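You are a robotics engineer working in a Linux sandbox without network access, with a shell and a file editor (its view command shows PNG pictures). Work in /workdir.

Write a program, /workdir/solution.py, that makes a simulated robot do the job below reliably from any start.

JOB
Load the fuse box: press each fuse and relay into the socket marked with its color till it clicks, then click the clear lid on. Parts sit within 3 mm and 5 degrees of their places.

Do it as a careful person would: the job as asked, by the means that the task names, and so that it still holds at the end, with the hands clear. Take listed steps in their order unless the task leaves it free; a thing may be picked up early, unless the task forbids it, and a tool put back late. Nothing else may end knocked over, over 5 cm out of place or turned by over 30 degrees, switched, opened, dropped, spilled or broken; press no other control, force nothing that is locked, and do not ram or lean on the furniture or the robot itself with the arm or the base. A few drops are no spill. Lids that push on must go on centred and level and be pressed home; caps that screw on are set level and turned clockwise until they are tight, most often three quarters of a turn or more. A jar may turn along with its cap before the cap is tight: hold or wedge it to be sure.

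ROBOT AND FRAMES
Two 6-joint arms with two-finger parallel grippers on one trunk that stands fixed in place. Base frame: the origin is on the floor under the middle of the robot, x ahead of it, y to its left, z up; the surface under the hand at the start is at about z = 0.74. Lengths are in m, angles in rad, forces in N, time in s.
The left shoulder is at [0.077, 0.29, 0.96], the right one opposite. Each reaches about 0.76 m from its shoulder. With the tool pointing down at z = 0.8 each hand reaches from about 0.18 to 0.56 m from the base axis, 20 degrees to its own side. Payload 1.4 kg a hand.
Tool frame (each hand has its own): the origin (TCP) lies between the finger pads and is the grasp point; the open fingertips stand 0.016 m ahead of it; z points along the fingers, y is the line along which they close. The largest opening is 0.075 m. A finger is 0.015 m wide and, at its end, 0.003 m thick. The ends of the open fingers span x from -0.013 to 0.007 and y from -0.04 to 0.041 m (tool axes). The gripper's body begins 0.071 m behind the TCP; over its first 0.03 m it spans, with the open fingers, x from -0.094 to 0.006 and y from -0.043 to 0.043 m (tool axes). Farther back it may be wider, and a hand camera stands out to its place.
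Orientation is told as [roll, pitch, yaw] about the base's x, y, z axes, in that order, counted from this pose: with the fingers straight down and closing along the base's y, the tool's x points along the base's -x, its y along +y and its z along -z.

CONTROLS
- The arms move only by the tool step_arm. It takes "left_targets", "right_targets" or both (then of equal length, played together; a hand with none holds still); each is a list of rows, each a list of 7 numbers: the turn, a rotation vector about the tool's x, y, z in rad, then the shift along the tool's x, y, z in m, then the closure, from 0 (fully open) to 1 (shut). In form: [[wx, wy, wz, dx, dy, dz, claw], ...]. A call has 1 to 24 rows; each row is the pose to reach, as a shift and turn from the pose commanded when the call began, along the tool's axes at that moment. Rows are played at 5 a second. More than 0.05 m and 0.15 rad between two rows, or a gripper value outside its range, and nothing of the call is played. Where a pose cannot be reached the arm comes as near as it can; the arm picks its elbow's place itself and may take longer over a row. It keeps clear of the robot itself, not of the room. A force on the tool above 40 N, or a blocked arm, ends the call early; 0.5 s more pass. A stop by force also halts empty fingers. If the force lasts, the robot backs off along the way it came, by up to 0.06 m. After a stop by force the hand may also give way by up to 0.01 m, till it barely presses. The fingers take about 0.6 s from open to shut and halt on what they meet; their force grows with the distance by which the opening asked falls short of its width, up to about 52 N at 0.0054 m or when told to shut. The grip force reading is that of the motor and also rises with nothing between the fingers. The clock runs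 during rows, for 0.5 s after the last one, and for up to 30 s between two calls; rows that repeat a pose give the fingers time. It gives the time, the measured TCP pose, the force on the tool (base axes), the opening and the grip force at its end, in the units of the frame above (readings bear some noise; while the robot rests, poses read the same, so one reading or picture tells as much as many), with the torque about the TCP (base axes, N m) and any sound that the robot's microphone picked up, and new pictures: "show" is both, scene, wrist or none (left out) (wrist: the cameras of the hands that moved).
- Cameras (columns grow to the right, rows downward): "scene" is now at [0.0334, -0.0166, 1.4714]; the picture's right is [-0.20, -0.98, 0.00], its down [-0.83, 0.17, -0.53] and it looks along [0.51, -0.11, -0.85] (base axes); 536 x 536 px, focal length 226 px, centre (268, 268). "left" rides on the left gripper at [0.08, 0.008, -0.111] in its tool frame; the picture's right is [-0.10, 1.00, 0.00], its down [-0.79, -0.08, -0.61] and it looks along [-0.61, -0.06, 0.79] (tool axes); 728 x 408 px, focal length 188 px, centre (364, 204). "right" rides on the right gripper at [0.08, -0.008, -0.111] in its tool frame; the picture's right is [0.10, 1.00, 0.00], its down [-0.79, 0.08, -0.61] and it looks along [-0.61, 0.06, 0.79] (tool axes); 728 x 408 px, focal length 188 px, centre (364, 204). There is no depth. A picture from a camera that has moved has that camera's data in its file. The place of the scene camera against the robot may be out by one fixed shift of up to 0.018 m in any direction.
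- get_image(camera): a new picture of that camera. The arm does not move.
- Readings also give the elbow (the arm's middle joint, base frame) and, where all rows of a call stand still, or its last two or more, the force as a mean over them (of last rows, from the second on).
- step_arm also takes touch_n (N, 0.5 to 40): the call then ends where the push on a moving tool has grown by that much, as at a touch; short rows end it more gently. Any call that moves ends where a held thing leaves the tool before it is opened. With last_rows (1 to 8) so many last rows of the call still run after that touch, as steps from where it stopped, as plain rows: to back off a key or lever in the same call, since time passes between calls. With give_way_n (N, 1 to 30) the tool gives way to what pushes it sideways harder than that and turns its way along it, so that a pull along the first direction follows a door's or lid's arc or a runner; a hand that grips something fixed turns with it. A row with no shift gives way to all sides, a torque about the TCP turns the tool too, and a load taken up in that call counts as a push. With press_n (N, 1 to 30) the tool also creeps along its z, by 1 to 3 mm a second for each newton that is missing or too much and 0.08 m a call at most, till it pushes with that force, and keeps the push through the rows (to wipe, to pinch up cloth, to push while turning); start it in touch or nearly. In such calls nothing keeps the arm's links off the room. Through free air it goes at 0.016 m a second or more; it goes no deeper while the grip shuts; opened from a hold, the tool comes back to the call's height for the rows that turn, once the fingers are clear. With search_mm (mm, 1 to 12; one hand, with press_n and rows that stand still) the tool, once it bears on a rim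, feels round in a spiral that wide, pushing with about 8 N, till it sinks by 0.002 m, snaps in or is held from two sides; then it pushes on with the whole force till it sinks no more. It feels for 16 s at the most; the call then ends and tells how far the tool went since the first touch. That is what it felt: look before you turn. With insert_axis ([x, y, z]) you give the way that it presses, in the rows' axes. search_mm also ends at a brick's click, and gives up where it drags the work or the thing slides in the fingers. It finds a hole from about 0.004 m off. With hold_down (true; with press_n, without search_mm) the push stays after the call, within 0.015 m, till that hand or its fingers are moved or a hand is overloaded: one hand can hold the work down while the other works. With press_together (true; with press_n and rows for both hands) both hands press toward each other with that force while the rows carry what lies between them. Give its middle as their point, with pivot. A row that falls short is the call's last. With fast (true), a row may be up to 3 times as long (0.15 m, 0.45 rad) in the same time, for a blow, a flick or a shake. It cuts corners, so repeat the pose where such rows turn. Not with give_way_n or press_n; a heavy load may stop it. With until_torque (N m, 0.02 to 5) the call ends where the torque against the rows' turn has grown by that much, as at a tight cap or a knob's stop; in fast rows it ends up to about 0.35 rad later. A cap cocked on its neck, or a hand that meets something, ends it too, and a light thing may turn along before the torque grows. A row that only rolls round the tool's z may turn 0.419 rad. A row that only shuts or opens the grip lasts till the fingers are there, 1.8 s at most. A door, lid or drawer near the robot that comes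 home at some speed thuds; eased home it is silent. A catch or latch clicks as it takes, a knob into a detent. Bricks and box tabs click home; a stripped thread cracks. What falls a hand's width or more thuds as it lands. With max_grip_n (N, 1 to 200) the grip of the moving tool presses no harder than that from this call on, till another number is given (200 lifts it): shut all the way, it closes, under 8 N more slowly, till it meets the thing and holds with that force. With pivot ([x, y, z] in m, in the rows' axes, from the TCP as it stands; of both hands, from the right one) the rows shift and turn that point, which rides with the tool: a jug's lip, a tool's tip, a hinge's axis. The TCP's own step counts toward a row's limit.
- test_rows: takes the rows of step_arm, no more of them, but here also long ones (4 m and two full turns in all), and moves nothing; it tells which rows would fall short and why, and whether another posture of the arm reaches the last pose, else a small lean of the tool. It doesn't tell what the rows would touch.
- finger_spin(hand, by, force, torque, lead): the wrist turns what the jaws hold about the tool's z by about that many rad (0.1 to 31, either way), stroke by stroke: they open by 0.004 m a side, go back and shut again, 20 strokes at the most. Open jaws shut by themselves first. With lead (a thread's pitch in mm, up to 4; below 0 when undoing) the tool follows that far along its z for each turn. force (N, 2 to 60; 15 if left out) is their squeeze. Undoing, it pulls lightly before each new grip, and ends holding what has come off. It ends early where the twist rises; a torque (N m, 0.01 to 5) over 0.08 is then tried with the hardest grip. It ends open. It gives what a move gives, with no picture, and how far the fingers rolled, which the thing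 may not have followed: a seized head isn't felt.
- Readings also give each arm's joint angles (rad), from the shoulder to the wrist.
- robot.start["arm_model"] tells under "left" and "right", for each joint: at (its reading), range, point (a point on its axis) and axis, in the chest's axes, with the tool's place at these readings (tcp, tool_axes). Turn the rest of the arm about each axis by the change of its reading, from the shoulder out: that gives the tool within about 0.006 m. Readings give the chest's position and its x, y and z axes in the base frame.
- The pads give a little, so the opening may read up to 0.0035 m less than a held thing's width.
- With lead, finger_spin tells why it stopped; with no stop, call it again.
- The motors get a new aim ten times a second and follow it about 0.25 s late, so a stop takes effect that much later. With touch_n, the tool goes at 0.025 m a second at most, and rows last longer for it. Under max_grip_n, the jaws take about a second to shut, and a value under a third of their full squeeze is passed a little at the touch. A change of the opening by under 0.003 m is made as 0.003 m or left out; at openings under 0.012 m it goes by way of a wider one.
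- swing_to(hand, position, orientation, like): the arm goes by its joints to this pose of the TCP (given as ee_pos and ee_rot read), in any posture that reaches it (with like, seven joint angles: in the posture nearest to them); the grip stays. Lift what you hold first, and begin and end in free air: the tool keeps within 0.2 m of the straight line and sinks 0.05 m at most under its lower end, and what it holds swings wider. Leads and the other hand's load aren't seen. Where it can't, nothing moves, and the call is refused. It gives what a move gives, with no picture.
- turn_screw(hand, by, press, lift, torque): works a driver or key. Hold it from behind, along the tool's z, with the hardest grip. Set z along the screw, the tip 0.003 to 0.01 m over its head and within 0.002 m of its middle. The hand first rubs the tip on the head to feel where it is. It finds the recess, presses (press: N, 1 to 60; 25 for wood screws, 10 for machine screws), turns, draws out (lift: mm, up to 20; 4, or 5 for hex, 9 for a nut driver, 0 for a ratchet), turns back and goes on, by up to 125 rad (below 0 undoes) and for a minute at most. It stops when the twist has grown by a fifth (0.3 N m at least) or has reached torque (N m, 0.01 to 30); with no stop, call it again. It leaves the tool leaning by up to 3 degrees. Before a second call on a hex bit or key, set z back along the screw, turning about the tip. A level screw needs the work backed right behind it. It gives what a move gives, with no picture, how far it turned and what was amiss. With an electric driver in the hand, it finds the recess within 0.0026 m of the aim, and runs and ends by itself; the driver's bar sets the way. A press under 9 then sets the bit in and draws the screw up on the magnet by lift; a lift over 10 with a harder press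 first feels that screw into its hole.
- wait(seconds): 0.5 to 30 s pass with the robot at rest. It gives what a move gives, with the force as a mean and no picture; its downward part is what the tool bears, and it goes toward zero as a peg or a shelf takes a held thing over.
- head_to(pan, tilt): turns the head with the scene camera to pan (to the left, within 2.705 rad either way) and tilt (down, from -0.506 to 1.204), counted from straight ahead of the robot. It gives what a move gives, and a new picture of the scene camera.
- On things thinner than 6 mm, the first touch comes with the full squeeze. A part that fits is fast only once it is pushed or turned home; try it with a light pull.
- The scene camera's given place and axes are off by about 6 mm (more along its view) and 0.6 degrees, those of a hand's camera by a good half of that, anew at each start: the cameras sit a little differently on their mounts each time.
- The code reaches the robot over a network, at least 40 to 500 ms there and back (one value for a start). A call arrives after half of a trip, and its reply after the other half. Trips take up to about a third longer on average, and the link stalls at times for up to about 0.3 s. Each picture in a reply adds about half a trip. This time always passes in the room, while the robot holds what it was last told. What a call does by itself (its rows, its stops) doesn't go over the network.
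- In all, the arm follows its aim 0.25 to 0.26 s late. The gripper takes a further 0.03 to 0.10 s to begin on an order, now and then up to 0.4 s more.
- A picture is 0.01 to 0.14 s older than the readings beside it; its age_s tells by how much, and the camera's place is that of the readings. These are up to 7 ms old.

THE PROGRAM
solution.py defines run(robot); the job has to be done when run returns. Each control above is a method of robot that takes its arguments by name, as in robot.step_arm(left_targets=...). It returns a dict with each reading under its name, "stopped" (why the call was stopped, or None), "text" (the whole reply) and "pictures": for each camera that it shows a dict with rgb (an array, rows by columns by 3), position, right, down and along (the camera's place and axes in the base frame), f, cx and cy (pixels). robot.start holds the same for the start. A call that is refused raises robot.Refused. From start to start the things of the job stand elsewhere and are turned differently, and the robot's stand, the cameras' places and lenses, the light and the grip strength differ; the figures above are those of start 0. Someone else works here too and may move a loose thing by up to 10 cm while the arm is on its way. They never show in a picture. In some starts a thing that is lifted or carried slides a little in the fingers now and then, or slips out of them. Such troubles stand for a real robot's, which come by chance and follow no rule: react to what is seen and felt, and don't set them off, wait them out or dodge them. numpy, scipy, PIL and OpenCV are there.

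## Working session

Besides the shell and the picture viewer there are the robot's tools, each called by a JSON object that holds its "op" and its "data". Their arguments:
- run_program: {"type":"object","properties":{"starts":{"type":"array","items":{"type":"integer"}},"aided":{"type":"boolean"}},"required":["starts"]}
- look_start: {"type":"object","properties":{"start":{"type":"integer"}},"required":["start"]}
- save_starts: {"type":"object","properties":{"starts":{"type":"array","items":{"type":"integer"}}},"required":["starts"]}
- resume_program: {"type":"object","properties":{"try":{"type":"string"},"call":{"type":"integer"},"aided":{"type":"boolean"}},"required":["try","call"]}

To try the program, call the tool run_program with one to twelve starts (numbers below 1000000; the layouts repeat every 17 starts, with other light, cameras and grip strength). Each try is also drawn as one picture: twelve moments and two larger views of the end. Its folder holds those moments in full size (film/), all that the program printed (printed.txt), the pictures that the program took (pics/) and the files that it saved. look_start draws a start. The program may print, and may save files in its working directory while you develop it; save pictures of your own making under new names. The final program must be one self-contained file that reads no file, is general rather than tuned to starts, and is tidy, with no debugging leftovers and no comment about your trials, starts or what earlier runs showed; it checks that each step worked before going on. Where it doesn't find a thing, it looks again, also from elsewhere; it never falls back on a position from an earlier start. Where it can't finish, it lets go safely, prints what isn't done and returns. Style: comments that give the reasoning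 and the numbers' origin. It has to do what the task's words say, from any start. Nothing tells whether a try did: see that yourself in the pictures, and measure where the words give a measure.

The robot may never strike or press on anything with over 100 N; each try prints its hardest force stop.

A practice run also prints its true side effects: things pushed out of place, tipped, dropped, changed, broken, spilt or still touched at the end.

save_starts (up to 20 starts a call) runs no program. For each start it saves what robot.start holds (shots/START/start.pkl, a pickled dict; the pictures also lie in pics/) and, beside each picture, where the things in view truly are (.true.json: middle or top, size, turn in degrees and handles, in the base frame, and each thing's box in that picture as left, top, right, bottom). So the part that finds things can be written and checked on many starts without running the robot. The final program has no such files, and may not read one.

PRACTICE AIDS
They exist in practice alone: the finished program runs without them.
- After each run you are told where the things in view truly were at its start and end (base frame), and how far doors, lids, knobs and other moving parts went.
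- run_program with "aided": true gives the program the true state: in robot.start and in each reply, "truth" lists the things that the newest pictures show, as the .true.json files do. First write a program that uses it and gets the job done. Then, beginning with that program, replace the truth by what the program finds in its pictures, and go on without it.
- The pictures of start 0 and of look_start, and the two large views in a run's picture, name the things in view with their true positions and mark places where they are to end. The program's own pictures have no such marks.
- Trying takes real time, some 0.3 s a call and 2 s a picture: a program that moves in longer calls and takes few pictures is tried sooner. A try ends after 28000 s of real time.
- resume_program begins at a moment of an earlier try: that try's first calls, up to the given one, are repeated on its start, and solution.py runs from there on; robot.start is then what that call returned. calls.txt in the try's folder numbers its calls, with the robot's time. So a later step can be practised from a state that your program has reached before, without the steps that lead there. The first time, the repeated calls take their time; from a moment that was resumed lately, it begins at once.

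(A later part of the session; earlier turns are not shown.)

```bash
cd /workdir; cat src/60_survey.py src/70_grasps.py
```

```text
# ---------------------------------------------------------------- surveying the table

def park(rig, side):
    if np.abs(rig.angles(side) - rig.PARKED[side]).max() > 0.1:
        rig.travel(side, rig.PARKED[side])


def calibrate(rig, side):
    """Look at the panel from at least four postures that differ widely; returns the pictures."""
    postures, views = [rig.PARKED[side]], []
    for _ in range(14):
        unsure = np.sqrt(rig.calibration.covariance.diagonal()[Calibration.BENCH[3:]])
        lost = unsure.max() > 0.02
        target = RANDOM.normal(size=3) * unsure * (0.6 if len(postures) > 1 else 0)
        angles, _ = rig.viewpoints(side, target, (0.27, 0.36) if lost else (0.19, 0.34), (55 if lost else 35, 90), 9000)
        if not len(angles):
            continue
        novelty = norm((angles[:, None] - postures) * [2, 2, 1.5, 1, 1, 0.6]).min(1)
        postures.append(angles[novelty.argmax() if views else novelty.argmin()])
        rig.travel(side, postures[-1])
        view = rig.look(side)
        if view.found.get("panel", 0) > 0.55:
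            views.append(view)
        if len(views) >= 4 and rig.calibration.fit_fingers(views):
            rig.frames = rig.calibration.frames()
            return views
    raise Setback(f"the {side} camera does not find the fuse panel")


def table_spots(rig, step=0.035):
    """Bench points that cover the table as far as the arms reach, at the height of a lying fuse."""
    x, y = grid(np.arange(-0.24, 0.3, step), np.arange(-0.52, 0.52, step))
    spots = np.c_[x, y, 0 * x]
    spots[:, 2] = surface_height(spots) + 0.006
    across = apply(inv(rig.frames["base"]), spots)[:, 1]
    return spots[(LEAFLET.distance(spots) > 0.005) & (across > -0.66) & (across < 0.43)]


def cover(rig, side, spots, views, most, need=2.0):
    """Take pictures, the most useful first, till each spot has been seen well `need` times."""
    def worth(view):
        return np.clip((sharpness(view, spots) - 0.35) / 0.45, 0, 1)     # 0.8 px/mm shows a fuse's blades

    missing = need - sum(worth(view) for view in views)
    trial = View(rig.robot.start["pictures"][side], side)
    trial.hands, taken = rig.hands_in_view(side)[:1], []
    while len(taken) < most and (missing > 0.3).any():
        angles, cameras = rig.viewpoints(side, spots[missing > 0.3], (0.17, 0.33), (35, 90), 4000)
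        gains = []
        for goal, trial.camera in zip(angles, cameras):
            gains.append(np.minimum(worth(trial), np.maximum(missing, 0) ** 2 / need).sum()
                         / (4 + np.abs(goal - rig.angles(side)).max()) * 4)
        if max(gains, default=0) < 0.02 * len(spots):
            break
        rig.travel(side, angles[np.argmax(gains)])
        taken.append(rig.look(side))
        missing = missing - worth(taken[-1])
    return taken


def colour_cast(views, spots):
    """A camera's colour cast, from the mat in its pictures."""
    mat = spots[spots[:, 2] < BOARD_Z * MM]
    colours = np.vstack([sample(view.smooth, view.project(mat))[sharpness(view, mat) > 0.4] for view in views])
    return np.median(chroma(colours), 0) - chroma(SURFACE_COLOURS["mat"])


def find_parts(rig, parts, views):
    """Set the poses of the parts that the pictures show.

    The lid goes first, since through it the board looks as grey as a relay; white and brown go
    last, since glare gives other parts those colours.
    """
    spots, parts = table_spots(rig, SPOT_STEP), sorted(parts, key=lambda part: (part.name in ("white", "brown"), part.kind == "fuse"))
    for part in parts:
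        part.pose = None
    for group in ([part for part in parts if part.kind == "lid"], [part for part in parts if part.kind != "lid"]):
        for part, places in zip(group, candidates(group, views, spots, rig.resting()) if group else []):
            places = [place for place in places if all(norm(place - decoy) > 0.025 for decoy in part.decoys)]
            at, fit, _ = locate(part, places, views, rig.occluders(), 1.5)[0]
            part.pose = at if fit > 0.12 else None


def survey(rig):
    """Calibrate both arms, picture the whole table and find the parts."""
    views = []
    park(rig, "left")
    for side in SIDES[::-1]:
        own = calibrate(rig, side)
        spots = table_spots(rig)
        across = apply(inv(rig.frames["base"]), spots)[:, 1]
        own += cover(rig, side, spots[across < -0.1] if side == "right" else spots[across > -0.3], views + own, 6)
        rig.hands[side].cast[:] = colour_cast(own, spots)
        views += own
        park(rig, side)
    find_parts(rig, rig.loose, views)
    rig.unseen = []
    return views


def aim_camera(rig, side, place, distance, elevation, merit):
    """Bring a camera to the clear viewpoint of a place that `merit` rates best, for the least travel."""
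    trial = View(rig.robot.start["pictures"][side], side)
    own, others = rig.hands_in_view(side)[:1], rig.arm_shapes(other(side), False)
    for spare in (0.07, 0.2):
        angles, cameras = rig.viewpoints(side, place, distance + np.array([0, spare]), elevation, 12000, 300)
        merits = []
        for goal, trial.camera in zip(angles, cameras):
            trial.hands = own + [(inv(trial.camera) @ frame, solid) for frame, solid in others]
            merits.append(merit(trial) / norm(trial.camera[:3, 3] - place) / (3 + np.abs(goal - rig.angles(side)).max()))
        if max(merits, default=0) > 0.1:
            return rig.travel(side, angles[np.argmax(merits)])
    raise Setback(f"the {side} camera finds no viewpoint")


def close_look(rig, side, part, earlier):
    """A picture of a resting part from close by, and from a direction unlike those of earlier ones."""
    place, size, things = part.pose[:3, 3], part.half.max(), rig.occluders([part])
    probes = place + corners((-1, 1), (-1, 1), (0.5,)) * size / MM

    def merit(view):
        sight = unit(view.camera[:3, 3] - place)
        novelty = min([norm(unit(old.camera[:3, 3] - place) - sight) for old in earlier] + [1.0])
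        return view.sees(probes, things).mean() ** 3 * (0.1 + novelty)

    aim_camera(rig, side, place, 0.095 + size, (35, 85), merit)
    return rig.look(side)


def nearer_side(rig, place):
    """The arm to look at a place with. The left one does most of the picking, so it is favoured."""
    left, right = (norm(apply(rig.frames["base"], ARM_BASE[side][None])[0] - place) for side in SIDES)
    return "left" if left < max(right, 0.62) else "right"


def search(rig, part):
    """Find a part anew: first round the place where it was last, then on the whole table."""
    spots = table_spots(rig)
    for radius in (0.15, 2.0) if part.pose is not None else (2.0,):
        near = spots[norm(spots - (0 if part.pose is None else part.pose[:3, 3])) < radius]
        sides, views = np.array([nearer_side(rig, spot) for spot in near]), []
        for side in np.unique(sides).tolist():
            park(rig, other(side))
            views += cover(rig, side, near[sides == side], views, 6)
        find_parts(rig, [part], views)
        if part.pose is not None:
            return
    part.decoys = []
    raise Setback(f"the {part} is nowhere to be seen")


def inspect(rig, part):
    """Make sure of a resting part's pose in pictures from close by, searching for it if it has gone."""
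    for _ in range(4):
        if part.pose is None:
            search(rig, part)
        side, views = nearer_side(rig, part.pose[:3, 3]), []
        park(rig, other(side))
        while len(views) < 5:
            views.append(close_look(rig, side, part, views))
            if len(views) > 1:
                at, part.fit, lead = locate(part, [part.pose[:3, 3]], views, rig.occluders([part]), 0.7)[0]
                # Bare metal and glare pass for a faint white or grey part, so those have to show better.
                found = part.fit > {"white": 0.6, "horn": 0.42}.get(part.name, 0.18)
                if found:
                    moved, part.pose = norm(at[:3, 3] - part.pose[:3, 3]) > 0.012, at
                    if (lead > 300 and not moved) or len(views) == 5:
                        return
                elif len(views) > 2 or part.fit < 0.1:
                    break
        part.decoys.append(part.pose[:3, 3])
        search(rig, part)
    raise Setback(f"the {part} does not show clearly")
# ---------------------------------------------------------------- choosing grasps

PAD = np.stack(grid(np.arange(-7, 7, 2), [0], np.arange(-11, 16, 2)), -1) * MM      # 4 square mm for each spot
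FINGER_ENDS = corners((FINGER_PROFILE[0][1], FINGER_FRONT), (0,), (FINGER_TIP,))
HALF_TURN = turn(2, [0, np.pi])          # every part fits its place both ways round


class Grasps:
    """Poses of the tool in a part's frame, each with its width, the stroke that a finger opens beyond that, and a merit."""

    def __init__(self, poses, widths, strokes, merits):
        self.poses, self.widths, self.strokes, self.merits = poses, widths, strokes, merits

    def __len__(self):
        return len(self.merits)

    def __getitem__(self, keep):
        return Grasps(*(column[keep] for column in vars(self).values()))

    def __add__(self, more):
        return Grasps(*map(np.concatenate, zip(vars(self).values(), vars(more).values())))

    def rated(self, bonus):
        return Grasps(self.poses, self.widths, self.strokes, self.merits + bonus)

    def best(self, count):
        """The best few, with some chance in it so that they differ, and a second try differs from the first."""
        return self[np.argsort(-self.merits - RANDOM.normal(size=len(self)) * 0.08)[:count]]


def grasps_across(part, frames, leans):
    """Grasps that close along the y axes of frames in the part, leaning (degrees) about those axes."""
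    lean, dx, dz = grid(leans * DEG, np.arange(-12, 13, 3) * MM, np.arange(-26, 5, 1.5) * MM)
    found = []
    for frame in frames:
        reach = part.solid.points @ frame[:3, 1]
        poses = frame @ turn(1, lean) @ TOOL_DOWN @ shift(np.c_[dx, 0 * dx + (reach.max() + reach.min()) / 2, dz])
        spots = apply(poses, PAD)
        touch = within(spots, -part.half, part.half)
        area, middle = 4 * touch.sum(1), (spots * touch[..., None]).sum(1) / (touch.sum(1, keepdims=True) + 1e-9)
        # Much pad on the body forgives an error of the aim; pads near the pins' line make the push straight.
        merits = np.minimum(area / 110, 1) + area / 800 - norm(middle[:, :2]) / 0.03
        found.append(Grasps(poses, 0 * dx + np.ptp(reach), 0 * dx, merits)[area > 45])
    return functools.reduce(Grasps.__add__, found)


def grip_width(part, in_hand):
    return np.ptp(part.solid.points @ in_hand[1, :3])


def square_grasps(part):
    return grasps_across(part, turn(2, np.arange(4) * np.pi / 2), np.arange(0, 360, 10))


def side_angle(part, directions):
    """How far directions in the part's frame are from the normal of a side that it should lie on."""
    return np.arccos(np.clip(np.abs(directions[..., int(part.kind == "fuse"):2]).max(-1), 0, 1))


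def carrying_grasps(part):
    """Grasps at any yaw, which are good enough to carry a part to a better place and to lay it on its side."""
    main = part.pose[:2, np.abs(part.pose[2, :3]).argmin()]
    yaws = np.arctan2(main[1], main[0]) + np.arange(0, 360, 15) * DEG
    grasps = grasps_across(part, pose(part.pose[:3, :3].T) @ turn(2, yaws), np.arange(-70, 41, 7.5))
    closing = np.abs(grasps.poses[:, :3, 1])
    # A skew part turns as the fingers shut, and pin ends give less hold than a face.
    return grasps.rated(-1.5 * np.arccos(np.minimum(closing.max(1), 1)) - 0.5 * closing[:, 2] ** 2
                        - 3 * np.maximum(side_angle(part, grasps.poses[:, :3, 2]) - 45 * DEG, 0))


def feasible(rig, side, part, at, grasps, strokes, floor, most=500):
    """The grasps that can be made from above on a part at a pose, each with the widest stroke that has room.

    The fingertips stay `floor` above the body's underside.
    """
    tools = at @ grasps.poses
    lowest = apply(tools, FINGER_ENDS)[..., 2].min(1) - apply(at, part.body.box)[:, 2].min()
    grasps = grasps[(lowest > floor) & (tools[:, 2, 2] < -0.3) & (np.abs(tools[:, 2, 1]) < 0.6)]
    tools = at @ grasps.poses
    room = np.minimum(rig.room(side, tools), rig.room(side, shift(UP * PICK_RISE) @ tools))
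    grasps = grasps.rated(2 * np.minimum(room, 0.25) - 0.5 * (1 + tools[:, 2, 2]))[room > 0.02].best(4 * most)
    things = rig.scenery([part])
    gaps = separation(at @ grasps.poses, BODY, things, 0.015)
    grasps = grasps.rated(gaps / 0.03)[gaps > 0.004].best(2 * most)
    grasps.strokes[:] = 0
    for stroke, width in itertools.product(strokes, np.unique(grasps.widths.round(3))):
        rest = np.flatnonzero((grasps.strokes == 0) & (grasps.widths.round(3) == width))
        gaps = separation(at @ grasps.poses[rest], hand_shape(width, 0, stroke + 0.001), things, 0.003)
        grasps.strokes[rest[gaps > 0.0003]] = stroke
    return grasps.rated(grasps.strokes / 0.008)[grasps.strokes > 0].best(most)


def pick_grasps(rig, side, part, grasps):
    return feasible(rig, side, part, part.pose, grasps, (0.008, 0.005, 0.003, 0.002), 0.0005)


def pushing_grasps(rig, side, part):
    """Grasps with which the part can be pressed into its socket: by its head, and a fuse by its broad faces."""
    grasps = square_grasps(part)
    grasps = grasps[(grasps.poses[:, 2, 2] < -np.cos(36 * DEG)) & (grasps.widths < 2.1 * part.half[1])]
    return functools.reduce(Grasps.__add__, [feasible(rig, side, part, socket, grasps, [RELEASE], 0.004, 150)
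                                             for socket in rig.frames["panel"] @ part.socket @ HALF_TURN])


def shared_grasps(gives, takes, most=2500):
    """Pairs of grasps with which one hand can take the part from the other, and their merits; the best come first."""
    gives, takes = (grasps[index] for grasps, index in zip((gives, takes), grid(np.arange(len(gives)), np.arange(len(takes)))))
    merits, apart = gives.merits + takes.merits, (gives.poses[:, :3, 2] * takes.poses[:, :3, 2]).sum(1) < 0.35
    keep = np.flatnonzero(apart)
    keep = keep[np.argsort(-merits[keep] - RANDOM.normal(size=len(keep)) * 0.4)[:most]]
    gives, takes, gaps = gives[keep], takes[keep], np.full(len(keep), 0.006)
    widths = np.c_[gives.widths, takes.widths].round(3)
    for pair, (back, away) in itertools.product(np.unique(widths, axis=0), [(0, 0), (0.015, 0), (0, 0.015)]):
        rest = np.flatnonzero((widths == pair).all(1) & (gaps > 0.0015))
        relative = shift(UP * away) @ inv(gives.poses[rest]) @ takes.poses[rest] @ shift(-UP * back)
        giver = [(np.eye(4), hand_shape(pair[0], stroke=RELEASE))]
        gaps[rest] = np.minimum(gaps[rest], separation(relative, hand_shape(pair[1], stroke=2 * RELEASE), giver, 0.006))
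    merits = merits[keep] + gaps / 0.006
    order = np.argsort(-merits)
    order = order[gaps[order] > 0.0015]
    return gives[order], takes[order], merits[order]


def meeting_places(rig, giver, give, take, count=12000):
    """Poses of a part, low over the table between the arms, at which both hands can hold it; the best come first."""
    places = rig.frames["base"] @ pose(Rotation.random(count, RANDOM).as_matrix(),
                                       RANDOM.uniform((0.3, -0.08, 0.8), (0.44, 0.08, 0.92), (count, 3)))
    places = places[np.maximum((places @ give)[:, 2, 2], (places @ take)[:, 2, 2]) < 0]
    room = np.min([rig.room(side, places @ grasp @ shift(-UP * back)) for back in (0, STAND_OFF)
                   for side, grasp in ((giver, give), (other(giver), take))], 0)
    order = np.argsort(2 * places[:, 2, 3] - np.minimum(room, 0.5))[:80]
    places = places[order[room[order] > 0.1]]
    for grasp in (give, take, take @ shift(-UP * STAND_OFF)):
        places = places[separation(places @ grasp, hand_shape(0.05), rig.scenery()) > 0.02]
    return places


def free_places(rig, side, part, count=6000):
    """Tool poses that lay the held part on its side on the bare mat between the arms; the best come first."""
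    spots = apply(rig.frames["base"], RANDOM.uniform((0.27, -0.04, 0), (0.37, 0.2, 0), (count, 3)))
    tools = (turn(2, RANDOM.uniform(-np.pi, np.pi, count)) @ turn(1, RANDOM.uniform(-55, 35, count) * DEG)
             @ turn(0, RANDOM.normal(size=count) * 0.1) @ TOOL_DOWN)
    lowest = np.minimum(apply(tools @ part.pose, part.solid.points)[..., 2].min(1), apply(tools, FINGER_ENDS)[..., 2].min(1))
    spots[:, 2] = MAT_Z * MM + 0.01
    space = clearance(spots[:, None], rig.scenery()[1:], 0.075)
    tools[:, :3, 3] = spots - (tools @ part.pose)[:, :3, 3]
    tools[:, 2, 3] = MAT_Z * MM + 0.002 - lowest
    room = np.minimum(rig.room(side, tools), rig.room(side, shift(UP * PICK_RISE) @ tools))
    merits = space / 0.05 + np.minimum(room, 0.3) - 2 * side_angle(part, (tools @ part.pose)[:, 2, :3])
    order = np.argsort(-merits)
    tools = tools[order[room[order] > 0.08][:400]]
    return tools[(separation(tools, BODY, rig.scenery()) > 0.008)
                 & (separation(tools, hand_shape(rig.hands[side].opening, 0, 3 * RELEASE), rig.scenery()) > 0)]


def drag_moves(rig, side, part, count=20000):
    """Start and end poses of shut fingertips that draw a part by its top to where it is easier to take; and merits."""
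    top = apply(part.pose, part.solid.points)[:, 2].max()
    tools = pose(Rotation.random(count, RANDOM).as_matrix())
    tools = tools[tools[:, 2, 2] < -np.cos(65 * DEG)]
    ends = apply(tools, corners((-8, 7), (-3, 3), (FINGER_TIP,)))
    weights = np.exp(-(ends[..., 2:] - ends[..., 2:].min(1, keepdims=True)) / 0.002)
    tools[:, :3, 3] = part.pose[:3, 3] - (ends * weights).sum(1) / weights.sum(1)
    tools[:, 2, 3] = top - ends[..., 2].min(1)
    tools = tools[rig.room(side, tools) > 0.03][:600]
    things, base = rig.scenery([part]), apply(rig.frames["base"], ARM_BASE[side][None])[0]
    tools = tools[separation(tools, hand_shape(0), things) > 0.004]
    if not len(tools):
        return tools, tools, np.zeros(0)
    ways = apply(turn(2, RANDOM.uniform(-np.pi, np.pi, 600)), np.array([[1.0, 0, 0]]))[:, 0] * RANDOM.uniform(0.025, 0.06, (600, 1))
    tools, goals = tools[RANDOM.integers(len(tools), size=600)], part.pose[:3, 3] + ways
    good = (rig.room(side, shift(ways) @ tools) > 0.03) & (np.abs(surface_height(goals) - surface_height(part.pose[None, :3, 3])) < 0.001)
    for share in (0.25, 0.5, 0.75, 1):
        good[good] = ((separation(shift(share * ways[good]) @ tools[good], hand_shape(0), things) > 0.004)
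                      & (separation(shift(share * ways[good] + UP * 0.004) @ part.pose, part.solid, things) > 0))
    # What lies beside the part is judged on a ring at its height, which the surface under it does not touch.
    around = apply(turn(2, np.arange(12) * np.pi / 6), np.array([[0.022, 0, 0.006], [0.034, 0, 0.006]])).reshape(-1, 3)
    crowding = (clearance((goals[:, None] + around)[:, :, None], things) < 0.001).mean(1)
    merits = -np.maximum(norm((goals - base)[:, :2]), 0.5) / 0.05 - 4 * crowding + tools[:, 2, 2] * -0.5
    return tools[good], shift(ways[good]) @ tools[good], merits[good]
```

```bash
cd /workdir; cat src/80_steps.py src/90_job.py; cat hooks.py; cat solution.py
```

```text
# ---------------------------------------------------------------- handling the fuses and relays

def squared(part, in_hand):
    """A pose in the hand as the pads leave it: midway between them, with a face flat on each."""
    axis = in_hand[:3, np.abs(in_hand[1, :3]).argmax()]
    axis = axis * np.sign(axis[1])
    swing = untwist(np.r_[unit(np.cross(axis, [0, 1, 0])) * np.arccos(min(axis[1], 1)), 0, 0, 0])
    return pose(swing[:3, :3] @ in_hand[:3, :3], in_hand[:3, 3] * [1, 0, 1])


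def fit_held(part, tool, views, things, doubt):
    """A held part's pose in the hand as pictures show it, and the sightings of it.

    The pads leave it free only to slide along them and to turn between them; `doubt` scales how far.
    """
    sigma, steps, start = np.array([0.015, 0.06 * doubt, 0.015, 0.002 * doubt, 0.0007, 0.002 * doubt]), np.zeros(6), part.pose

    def placed(tries):
        moved = untwist(tries * sigma)
        return pose(moved[..., :3, :3] @ start[:3, :3], start[:3, 3] + moved[..., :3, 3])

    for width in (1.0, 0.5, 0.5 / doubt):
        seen = [Sighting(view, part, tool @ placed(steps), things) for view in views]
        for one in seen:
            one.learn(tool @ placed(steps + width * RANDOM.normal(size=(40, 6))))
        steps, _ = maximise(lambda tries: sum(one.rate(tool @ placed(tries), blades=True) for one in seen) - 12 * (tries ** 2).sum(1),
                            steps, 1.5 * width * np.eye(6), first=800, rounds=7, crowd=120)
    return placed(steps), seen


def measure(rig, side, views, doubt):
    part = rig.hands[side].held
    part.pose, seen = fit_held(part, rig.frames[side], views, rig.occluders([part]), doubt)
    return seen


def reorient(part, tool, seen):
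    """Correct which way round a held part is. Only clear signs overrule what the close looks told."""
    options = part.pose @ part.lookalikes
    scores = np.array([sum(one.detail(tool @ option) + 2 * one.printed(tool @ option) for one in seen) for option in options])
    part.pose = options[(scores - np.where(part.lookalikes[:, 2, 2] > 0.5, 30 * (np.abs(part.lookalikes[:, 0, 0]) < 0.5), 600)).argmax()]


def pick(rig, side, part, grasp, force=200):
    """Take a resting part from above, after a last look that it is still there."""
    hand = rig.hands[side]
    park(rig, other(side))
    rig.grip(side, grasp.widths + 2 * grasp.strokes)
    rig.travel(side, rig.angles(side, shift(UP * PICK_RISE) @ part.pose @ grasp.poses))
    seen = [Sighting(rig.look(side), part, part.pose, rig.occluders([part]))]
    if seen[0].worth(part.pose) > 200:
        at, _ = best_pose(seen, part.pose, (0, 0, 0.03, 0.002, 0.002, 0), first=300, rounds=5, crowd=60, elite=5)
        if quality(at, seen) < 0.25 * part.fit - 0.05 or norm(at[:3, 3] - part.pose[:3, 3]) > 0.008:
            raise Setback(f"the {part} is not where it was")
        part.pose[:3, 3] += 0.7 * (at - part.pose)[:3, 3]
    goal = part.pose @ grasp.poses
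    clear = apply(part.pose, part.body.box)[:, 2].max() + 0.003 - apply(goal, FINGER_ENDS)[:, 2].min()
    rig.settle(side, shift(UP * np.clip(clear, 0.004, 0.025)) @ goal, (0.0015, 0.0015, 0.003), 3)
    rig.settle(side, shift(UP * -0.0005) @ goal, (0.003, 0.003, 0.002), 2)
    if rig.frames[side][2, 3] > goal[2, 3] + 0.004:
        raise Setback(f"the {side} fingers came down on something beside the {part}")
    rig.grip(side, 0, force)
    # The pads give by up to 3.5 mm; a skew part may turn to its least width.
    if not (grasp.widths - 0.005 if force == 200 else 0.005) < hand.opening < grasp.widths + 0.003:
        rig.grip(side, grasp.widths + 2 * grasp.strokes)
        raise Setback(f"the {side} fingers did not shut on the {part}")
    hand.held, part.pose, part.decoys = part, inv(rig.frames[side]) @ part.pose, []
    if force == 200:
        part.pose = squared(part, part.pose)
    if not rig.rise(side):
        raise Setback(f"the {part} did not come free")


def lay_down(rig, side):
    """Put the held part on the bare mat, where it is easy to take again."""
    part = rig.hands[side].held
    park(rig, other(side))
    tools = free_places(rig, side, part)
    if not len(tools):
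        raise Setback(f"there is no free place for the {part}")
    tool = tools[np.abs(rig.angles(side, tools[:8]) - rig.angles(side)).max(1).argmin()]
    rig.travel(side, rig.angles(side, shift(UP * PICK_RISE) @ tool))
    rig.settle(side, tool, (0.01, 0.01, 0.002), 2)
    rig.let_go(side, 2.5 * RELEASE)
    part.pose = lay(part, part.pose)
    rig.rise(side)


def drag(rig, side, part, start, end):
    """Draw a part along by pressing the shut fingertips on its top; the rubber grips better than the table."""
    park(rig, other(side))
    rig.grip(side, 0)
    rig.travel(side, rig.angles(side, shift(UP * 0.025) @ start))
    rig.look(side)
    rig.settle(side, shift(UP * 0.004) @ start, (0.002, 0.002, 0.004), 3)
    rig.slide(side, start, 0.1, 4.0)
    rig.slide(side, end, 0.15, 4.0)
    part.pose = shift((rig.frames[side] - start)[:3, 3] * [1, 1, 0]) @ part.pose
    rig.rise(side)


def best_meeting(rig, giver, gives, takes):
    """The best two grasps for a hand-over that both arms can reach: (merit, give, take, places); or None."""
    gives, takes, merits = shared_grasps(gives, takes)
    for k in range(min(len(merits), 12)):
        places = meeting_places(rig, giver, gives.poses[k], takes.poses[k])
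        if len(places):
            return merits[k], gives[k], takes[k], places


def hand_over(rig, giver):
    """Pass the held part to the other hand, which takes it by its head."""
    taker, part = other(giver), rig.hands[giver].held
    pushing, take = pushing_grasps(rig, taker, part), None
    for _ in range(4):
        give = Grasps(inv(part.pose)[None], grip_width(part, part.pose)[None], np.zeros(1), np.zeros(1))
        # Once the hands face each other, a grasp near the first one saves moving both again.
        near = [] if take is None else shared_grasps(give, pushing[np.abs(pushing.poses - take.poses)[:, :3, :3].max((1, 2)) < 0.2])[1]
        near = near[rig.room(taker, rig.frames[giver] @ part.pose @ near.poses) > 0.04] if len(near) else []
        if len(near):
            break
        meeting = best_meeting(rig, giver, give, pushing)
        if not meeting:
            raise Setback(f"the {part} cannot be handed over as it is held")
        _, _, take, places = meeting
        if taker != giver and rig.gaps(giver, rig.angles(giver, places[:1] @ give.poses))[0] < rig.TRAVEL_MARGIN:
            park(rig, taker)
        rig.travel(giver, rig.angles(giver, places[0] @ give.poses[0]))
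        rig.grip(taker, take.widths + 4 * RELEASE)
        rig.travel(taker, rig.angles(taker, rig.frames[giver] @ part.pose @ take.poses @ shift(-UP * STAND_OFF)))
        seen = measure(rig, giver, [rig.look(side) for side in SIDES], 1.5)
        reorient(part, rig.frames[giver], seen)
    else:
        raise Setback(f"the hands do not agree on the {part}")
    take, at = near[0], rig.frames[giver] @ part.pose
    rig.settle(taker, at @ take.poses @ shift(-UP * 0.02), (0.002,) * 3, 2)
    rig.settle(taker, at @ take.poses, (0.0015,) * 3, 3)
    rig.grip(taker, 0)
    if abs(rig.hands[taker].opening + 0.001 - take.widths) > 0.004:
        rig.grip(taker, take.widths + 4 * RELEASE)
        rig.slide(taker, rig.frames[taker] @ shift(-UP * STAND_OFF))
        raise Setback(f"the {taker} fingers did not shut on the {part}")
    rig.let_go(giver)
    rig.hands[taker].held, part.pose = part, squared(part, inv(rig.frames[taker]) @ part.pose)
    rig.slide(giver, rig.frames[giver] @ shift(-UP * STAND_OFF))


def watch(rig, side, part, at):
    """Bring a free hand's camera to where it sees the other's part side-on, with the panel's marks round it."""
    probes = apply(at, np.vstack(part.pins + [part.body.box]) * 1.1)
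    marks, things = apply(rig.frames["panel"], PANEL_SPOTS), rig.occluders([part])

    def merit(view):
        sight = unit(view.camera[:3, 3] - at[:3, 3])
        return (view.sees(probes, things).mean() ** 2 * (0.1 + (sight @ rig.frames[other(side)][:3, 1]) ** 2) * (1.1 - sight[2] ** 2)
                * min(view.sees(marks, things).sum() / 90, 1) ** 2 * 3)

    aim_camera(rig, side, at[:3, 3], 0.09, (12, 60), merit)


def insert(rig, side):
    """Press the held part into its socket, with both cameras on it."""
    part, watcher = rig.hands[side].held, other(side)
    socket = (part.socket @ HALF_TURN)[rig.room(side, rig.frames["panel"] @ part.socket @ HALF_TURN @ inv(part.pose)).argmax()]

    def tool(height, aside=(0, 0)):
        """The tool's pose with the part that high over its seat."""
        return rig.frames["panel"] @ shift([*aside, height]) @ socket @ inv(part.pose)

    def height():
        return (inv(rig.frames["panel"] @ socket) @ rig.frames[side] @ part.pose)[2, 3]

    def check(doubt):
        measure(rig, side, [rig.look(watcher), rig.look(side)], doubt)
        if rig.room(side, tool(0)) < -0.02 or separation(tool(0)[None], hand_shape(rig.hands[side].opening), rig.scenery())[0] < -0.001:
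            raise Setback(f"the {part} sits too awkwardly in the {side} hand")

    pins, aside = part.pin_length * MM, (0, 0)
    if rig.gaps(side, rig.angles(side, tool(pins + 0.014)[None]), rig.arm_shapes(watcher))[0] < 0.03:
        park(rig, watcher)
    rig.travel(side, rig.angles(side, tool(pins + 0.014)))
    watch(rig, watcher, part, rig.frames["panel"] @ shift(UP * (pins + 0.005)) @ socket)
    check(2.0)
    for _ in range(5):
        rig.settle(side, tool(pins + 0.005), (0.002,) * 3, 2)
        check(1.0)
        rig.settle(side, tool(pins + 0.002, aside), (0.0007, 0.0005, 0.0015))
        rig.slide(side, tool(pins - 0.006, aside), 0.08, 1.5)
        if height() < pins - 0.003:
            break
        # The pins stand on the rim. Pictures that misled once may do so again, so the next try goes a little aside.
        rig.rise(side, 0.007)
        aside = RANDOM.normal(size=2) * 0.001
    else:
        raise Setback(f"the {part} does not find its socket")
    rig.clicked = False
    for force in np.arange(6, 37, 5):
        if not rig.slide(side, tool(0), 0.3, force) or rig.clicked:
            break
    rig.slide(side, tool(0), 0.3)
    measure(rig, side, [rig.look(watcher), rig.look(side)], 1.0)
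    if height() > (0.004 if rig.clicked else 0.001):
        raise Setback(f"the {part} does not click home")
    rig.let_go(side)
    part.pose, part.seated = rig.frames["panel"] @ part.socket, True
    rig.rise(side)
# ---------------------------------------------------------------- the job

def advance(rig, part):
    """Take a resting part to its socket, or else to a place from which that can be done."""
    inspect(rig, part)
    pushing, plans = {side: pushing_grasps(rig, side, part) for side in SIDES}, []
    for side in SIDES:
        direct = pick_grasps(rig, side, part, pushing[side]).best(1)
        if len(direct):
            plans.append((direct.merits[0] + 3, side, direct[0], False))
        elif len(pushing[other(side)]):
            meeting = best_meeting(rig, side, pick_grasps(rig, side, part, square_grasps(part)), pushing[other(side)])
            plans += [(meeting[0], side, meeting[1], True)] if meeting else []
    merit, side, grasp, passed = max(plans, key=lambda plan: plan[0], default=(0, None, None, None))
    if merit > 4.5:
        pick(rig, side, part, grasp)
        if passed:
            hand_over(rig, side)
        insert(rig, other(side) if passed else side)
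    else:
        relocate(rig, part)


def relocate(rig, part):
    """Carry a part to the free mat; one that no hand can take well is drawn nearer first."""
    grasps = carrying_grasps(part)
    plans = [(best.merits[0], side, best[0]) for side in SIDES for best in [pick_grasps(rig, side, part, grasps).best(1)] if len(best)]
    merit, side, grasp = max(plans, key=lambda plan: plan[0], default=(0, None, None))
    if merit < 1.0:
        moves = [(merits.max(), hand, starts[merits.argmax()], ends[merits.argmax()])
                 for hand in SIDES for starts, ends, merits in [drag_moves(rig, hand, part)] if len(merits)]
        if moves:
            _, hand, start, end = max(moves, key=lambda move: move[0])
            return drag(rig, hand, part, start, end)
    if not plans:
        raise Setback(f"neither hand can get at the {part}")
    pick(rig, side, part, grasp, 20)
    lay_down(rig, side)


def recover(rig):
    """After a setback: empty the hands and bring them clear."""
    for side in sorted(SIDES, key=lambda side: rig.hands[side].held is not None):
        for step in (rig.rise, lambda side: lay_down(rig, side) if rig.hands[side].held else None, lambda side: park(rig, side)):
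            try:
                step(side)
            except Setback as setback:
                print(setback)


def attempt(rig, step, part):
    try:
        step(rig, part)
    except Setback as setback:
        print(setback)
        recover(rig)


def load_parts(rig):
    # From right to left, so that seated parts never hide the next socket from the left camera.
    parts = sorted((part for part in rig.loose if part.kind != "lid"), key=lambda part: part.socket[1, 3])
    for _ in range(3):
        for part in parts:
            for _ in range(4):
                if not part.seated:
                    attempt(rig, advance, part)


def run(robot):
    rig = Rig(robot)
    rig.loose = all_parts()
    survey(rig)
    load_parts(rig)
"""dev only: logging round the robot"""
import sys,os,time,pickle,copy,traceback;sys.path.insert(0,'/workdir')
import fusebox as F,numpy as np
np.set_printoptions(precision=1,suppress=True,linewidth=200)
KEYS={'taken','heard',"right joints allow a turn about the tool's z of","left joints allow a turn about the tool's z of",'left_mean force','right_mean force'}
START=int(os.getcwd().split('start')[-1]) if 'start' in os.getcwd() else -1
R=[None]
class Proxy:
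    def __init__(s,robot): s.r=robot;s.Refused=robot.Refused;s.start=robot.start;s.n=0;s.t=0;s.truth={};s.calls=[];s.note(robot.start);R[0]=s
    def note(s,o):
        s.t=o.get('t',s.t);s.last=o
        for x in o.get('truth') or []: s.truth[x['name']]=dict(x,n=s.n)
    def __getattr__(s,k):
        f=getattr(s.r,k)
        def g(**kw):
            s.n+=1
            try: o=f(**kw)
            except s.Refused as e: log('REFUSED',k,str(e)[:200]);raise
            s.note(o)
            new=set(o)-KEYS
            if new: KEYS.update(new);log('new keys',{k:o[k] for k in new}) if s.n>3 else 0
            if o.get('stopped') or any(w in o['text'] for w in('out of reach','heard')):
                log('!',o.get('stopped'),[l[:200] for l in o['text'].split('\n') if any(w in l for w in('out of reach','heard'))])
            return o
        return g
def log(*a): print('[%d %.0f]'%(R[0].n,R[0].t),*a,flush=True)
def strip(v):
    v=copy.copy(v);v.rgb=None;v.hands=[(f,s.tag) for f,s in v.hands if hasattr(s,'tag')];return v
VIEWS=[];EVENTS=[]
_hs=F.hand_solid
def hs(*a):
    s=_hs(*a);s.tag=a;return s
F.hand_solid=hs;F.LINK.tag='link'
def world(rig,p):
    for s,h in rig.hands.items():
        if h.held is p: return rig.frames[s]@p.pose
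    return p.pose
def true(p):
    T=R[0].truth;t=T.get({'fuse':p.name+' maxi fuse','relay':p.name+' relay','lid':'fuse box lid'}[p.kind])
    if t is None or 'black fuse panel' not in T: return None
    return dict(t,c=np.array(t['centre'])-T['black fuse panel']['centre']-[0,0,.02])
def err(rig,p):
    t,at=true(p),world(rig,p)
    if at is None: return 'None'
    if t is None: return 'at%s'%(at[:3,3]*1e3).round()
    c=F.apply(at,np.array([[0,0,-p.pin_length/2e3+.006*(p.kind=='lid')]]))[0]
    return 'at%s e%s tilt %.0f/%d%s'%((c*1e3).round(),(c-t['c'])*1e3,np.degrees(np.arccos(np.clip(at[2,2],-1,1))),t['tilt'],' old'*(t['n']<R[0].n))
_look=F.Rig.look
def look(rig,side,*a,**k):
    before=rig.frames[side];v=_look(rig,side,*a,**k);v.n=rig.robot.n;v.innov=F.twist(F.inv(before)@rig.frames[side])*1e3;v.index=len(VIEWS)
    v.frames={k:np.array(x) for k,x in rig.frames.items()};v.open={s:h.opening for s,h in rig.hands.items()}
    v.parts={p.name:None if p.pose is None else np.array(world(rig,p)) for p in rig.loose};v.true={p.name:true(p) for p in rig.loose}
    if F.norm(v.innov[3:])>4 and rig.robot.t>110: log('  innov',side,v.innov[3:],v.found)
    VIEWS.append(strip(v));return v
F.Rig.look=look
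def wrap(name,before=None,after=None):
    if not hasattr(F,name): return
    f=getattr(F,name)
    def g(*a,**k):
        c=before(*a,**k) if before else None
        o=f(*a,**k)
        if after: after(c,o,*a,**k)
        return o
    setattr(F,name,g)
def gd(g):
    G=g.poses;return 'w%.0f s%.0f m%.1f y%s z%s p%s'%(g.widths*1e3,g.strokes*1e3,g.merits,G[:3,1].round(1),G[:3,2].round(1),(G[:3,3]*1e3).round())
wrap('inspect',lambda rig,p:len(VIEWS),lambda c,o,rig,p:log('INSPECT',p,'v%d-%d q%.2f'%(c,len(VIEWS)-1,p.fit),err(rig,p)))
wrap('search',lambda rig,p:log(' search',p,'q%.2f'%p.fit),lambda c,o,rig,p:log(' found',err(rig,p)))
wrap('pick',lambda rig,s,p,g,*a:log(' pick',s,gd(g),a),lambda c,o,rig,s,p,*a:log(' picked w%.1f'%(rig.hands[s].opening*1e3),err(rig,p)))
wrap('lay_down',lambda rig,s:rig.hands[s].held,lambda p,o,rig,s:log(' laid',err(rig,p)))
wrap('drag',lambda rig,s,p,a,b:log(' drag',s,(b-a)[:3,3]*1e3,err(rig,p)),lambda c,o,rig,s,p,*a:log(' dragged',err(rig,p)))
wrap('hand_over',lambda rig,s:rig.hands[s].held,lambda p,o,rig,s:log(' passed w%.1f'%(rig.hands[F.other(s)].opening*1e3),(F.inv(p.pose)[:3,3]*1e3).round(),F.inv(p.pose)[:3,2].round(1),err(rig,p)))
wrap('insert',lambda rig,s:rig.hands[s].held,lambda p,o,rig,s:log(' SEATED',p,err(rig,p)))
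def m_after(c,o,rig,s,views,doubt):
    p=rig.hands[s].held;d=F.twist(F.pose(p.pose[:3,:3]@c[:3,:3].T,p.pose[:3,3]-c[:3,3]))
    EVENTS.append(dict(kind='measure',side=s,views=[v.index for v in views],name=p.name,before=c,after=p.pose.copy(),tool=rig.frames[s].copy(),true=true(p),doubt=doubt,seated=[q.name for q in rig.loose if q.seated]))
    log('  measure#%d d'%(len(EVENTS)-1),d[:3]/F.DEG,d[3:]*1e3,err(rig,p),' '.join('%.2f'%v.found.get('panel',0) for v in views))
wrap('measure',lambda rig,s,*a:rig.hands[s].held.pose.copy(),m_after)
wrap('reorient',lambda p,*a:p.pose.copy(),lambda c,o,p,tool,seen:log('  reorient',(F.inv(c)@p.pose)[:3,[0,2]].T.ravel().round().astype(int),[[int(sum(s.printed(tool@c@k) for s in seen)),int(sum(s.pinned(tool@c@k).sum() for s in seen))] for k in (np.eye(4),F.turn(2,np.pi/2),F.turn(0,np.pi))]) if p.kind=='relay' or not np.allclose(c,p.pose) else 0)
_slide=F.Rig.slide
def slide(rig,side,goal,pace=.4,push=0.):
    o=_slide(rig,side,goal,pace,push);p=rig.hands[side].held
    if push and p and (push<2 or rig.clicked or push>30): log('   push %.0f'%push,err(rig,p),rig.hands[side].force)
    return o
F.Rig.slide=slide
def checkpoint(rig):
    r,rig.robot=rig.robot,None;pickle.dump(rig,open('ck%d.pkl'%r.n,'wb'));rig.robot=r;save(truth=r.truth)
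def restore(robot,path):
    rig=pickle.load(open(path,'rb'));rig.robot=robot;robot.n=int(path.split('ck')[-1][:-4]);robot.start=dict(robot.start,pictures=pickle.load(open('/workdir/shots/0/start.pkl','rb'))['pictures'])
    for p,q in zip(rig.loose,F.all_parts()): p.__dict__={**q.__dict__,**{k:p.__dict__[k] for k in('pose','seated','fit','decoys')}}
    return rig
wrap('survey',None,lambda c,o,rig:(log('survey',[(p.name,err(rig,p)) for p in rig.loose if p.pose is None or (true(p) and F.norm(p.pose[:3,3]-true(p)['c'])>.015)]),checkpoint(rig)))
wrap('attempt',None,lambda c,o,rig,*a:checkpoint(rig))
def save(**kw): pickle.dump(dict(views=VIEWS,events=EVENTS,**kw),open('log.pkl','wb'))
import sys;sys.path.insert(0,'/workdir')
from hooks import *
def run(robot):
    robot=Proxy(robot)
    try: main(robot)
    finally: save(truth=robot.truth)
def main(robot):
    rig=F.Rig(robot);rig.loose=F.all_parts();F.survey(rig)
    P={p.name:p for p in rig.loose}
    for n in {1:['pump','fan','horn'],5:['pump','horn'],8:['pump','fan','horn'],4:['pump','horn']}[START]:
        for k in range(4):
            if not P[n].seated: F.attempt(rig,F.advance,P[n])
    print('.'*3000)
```

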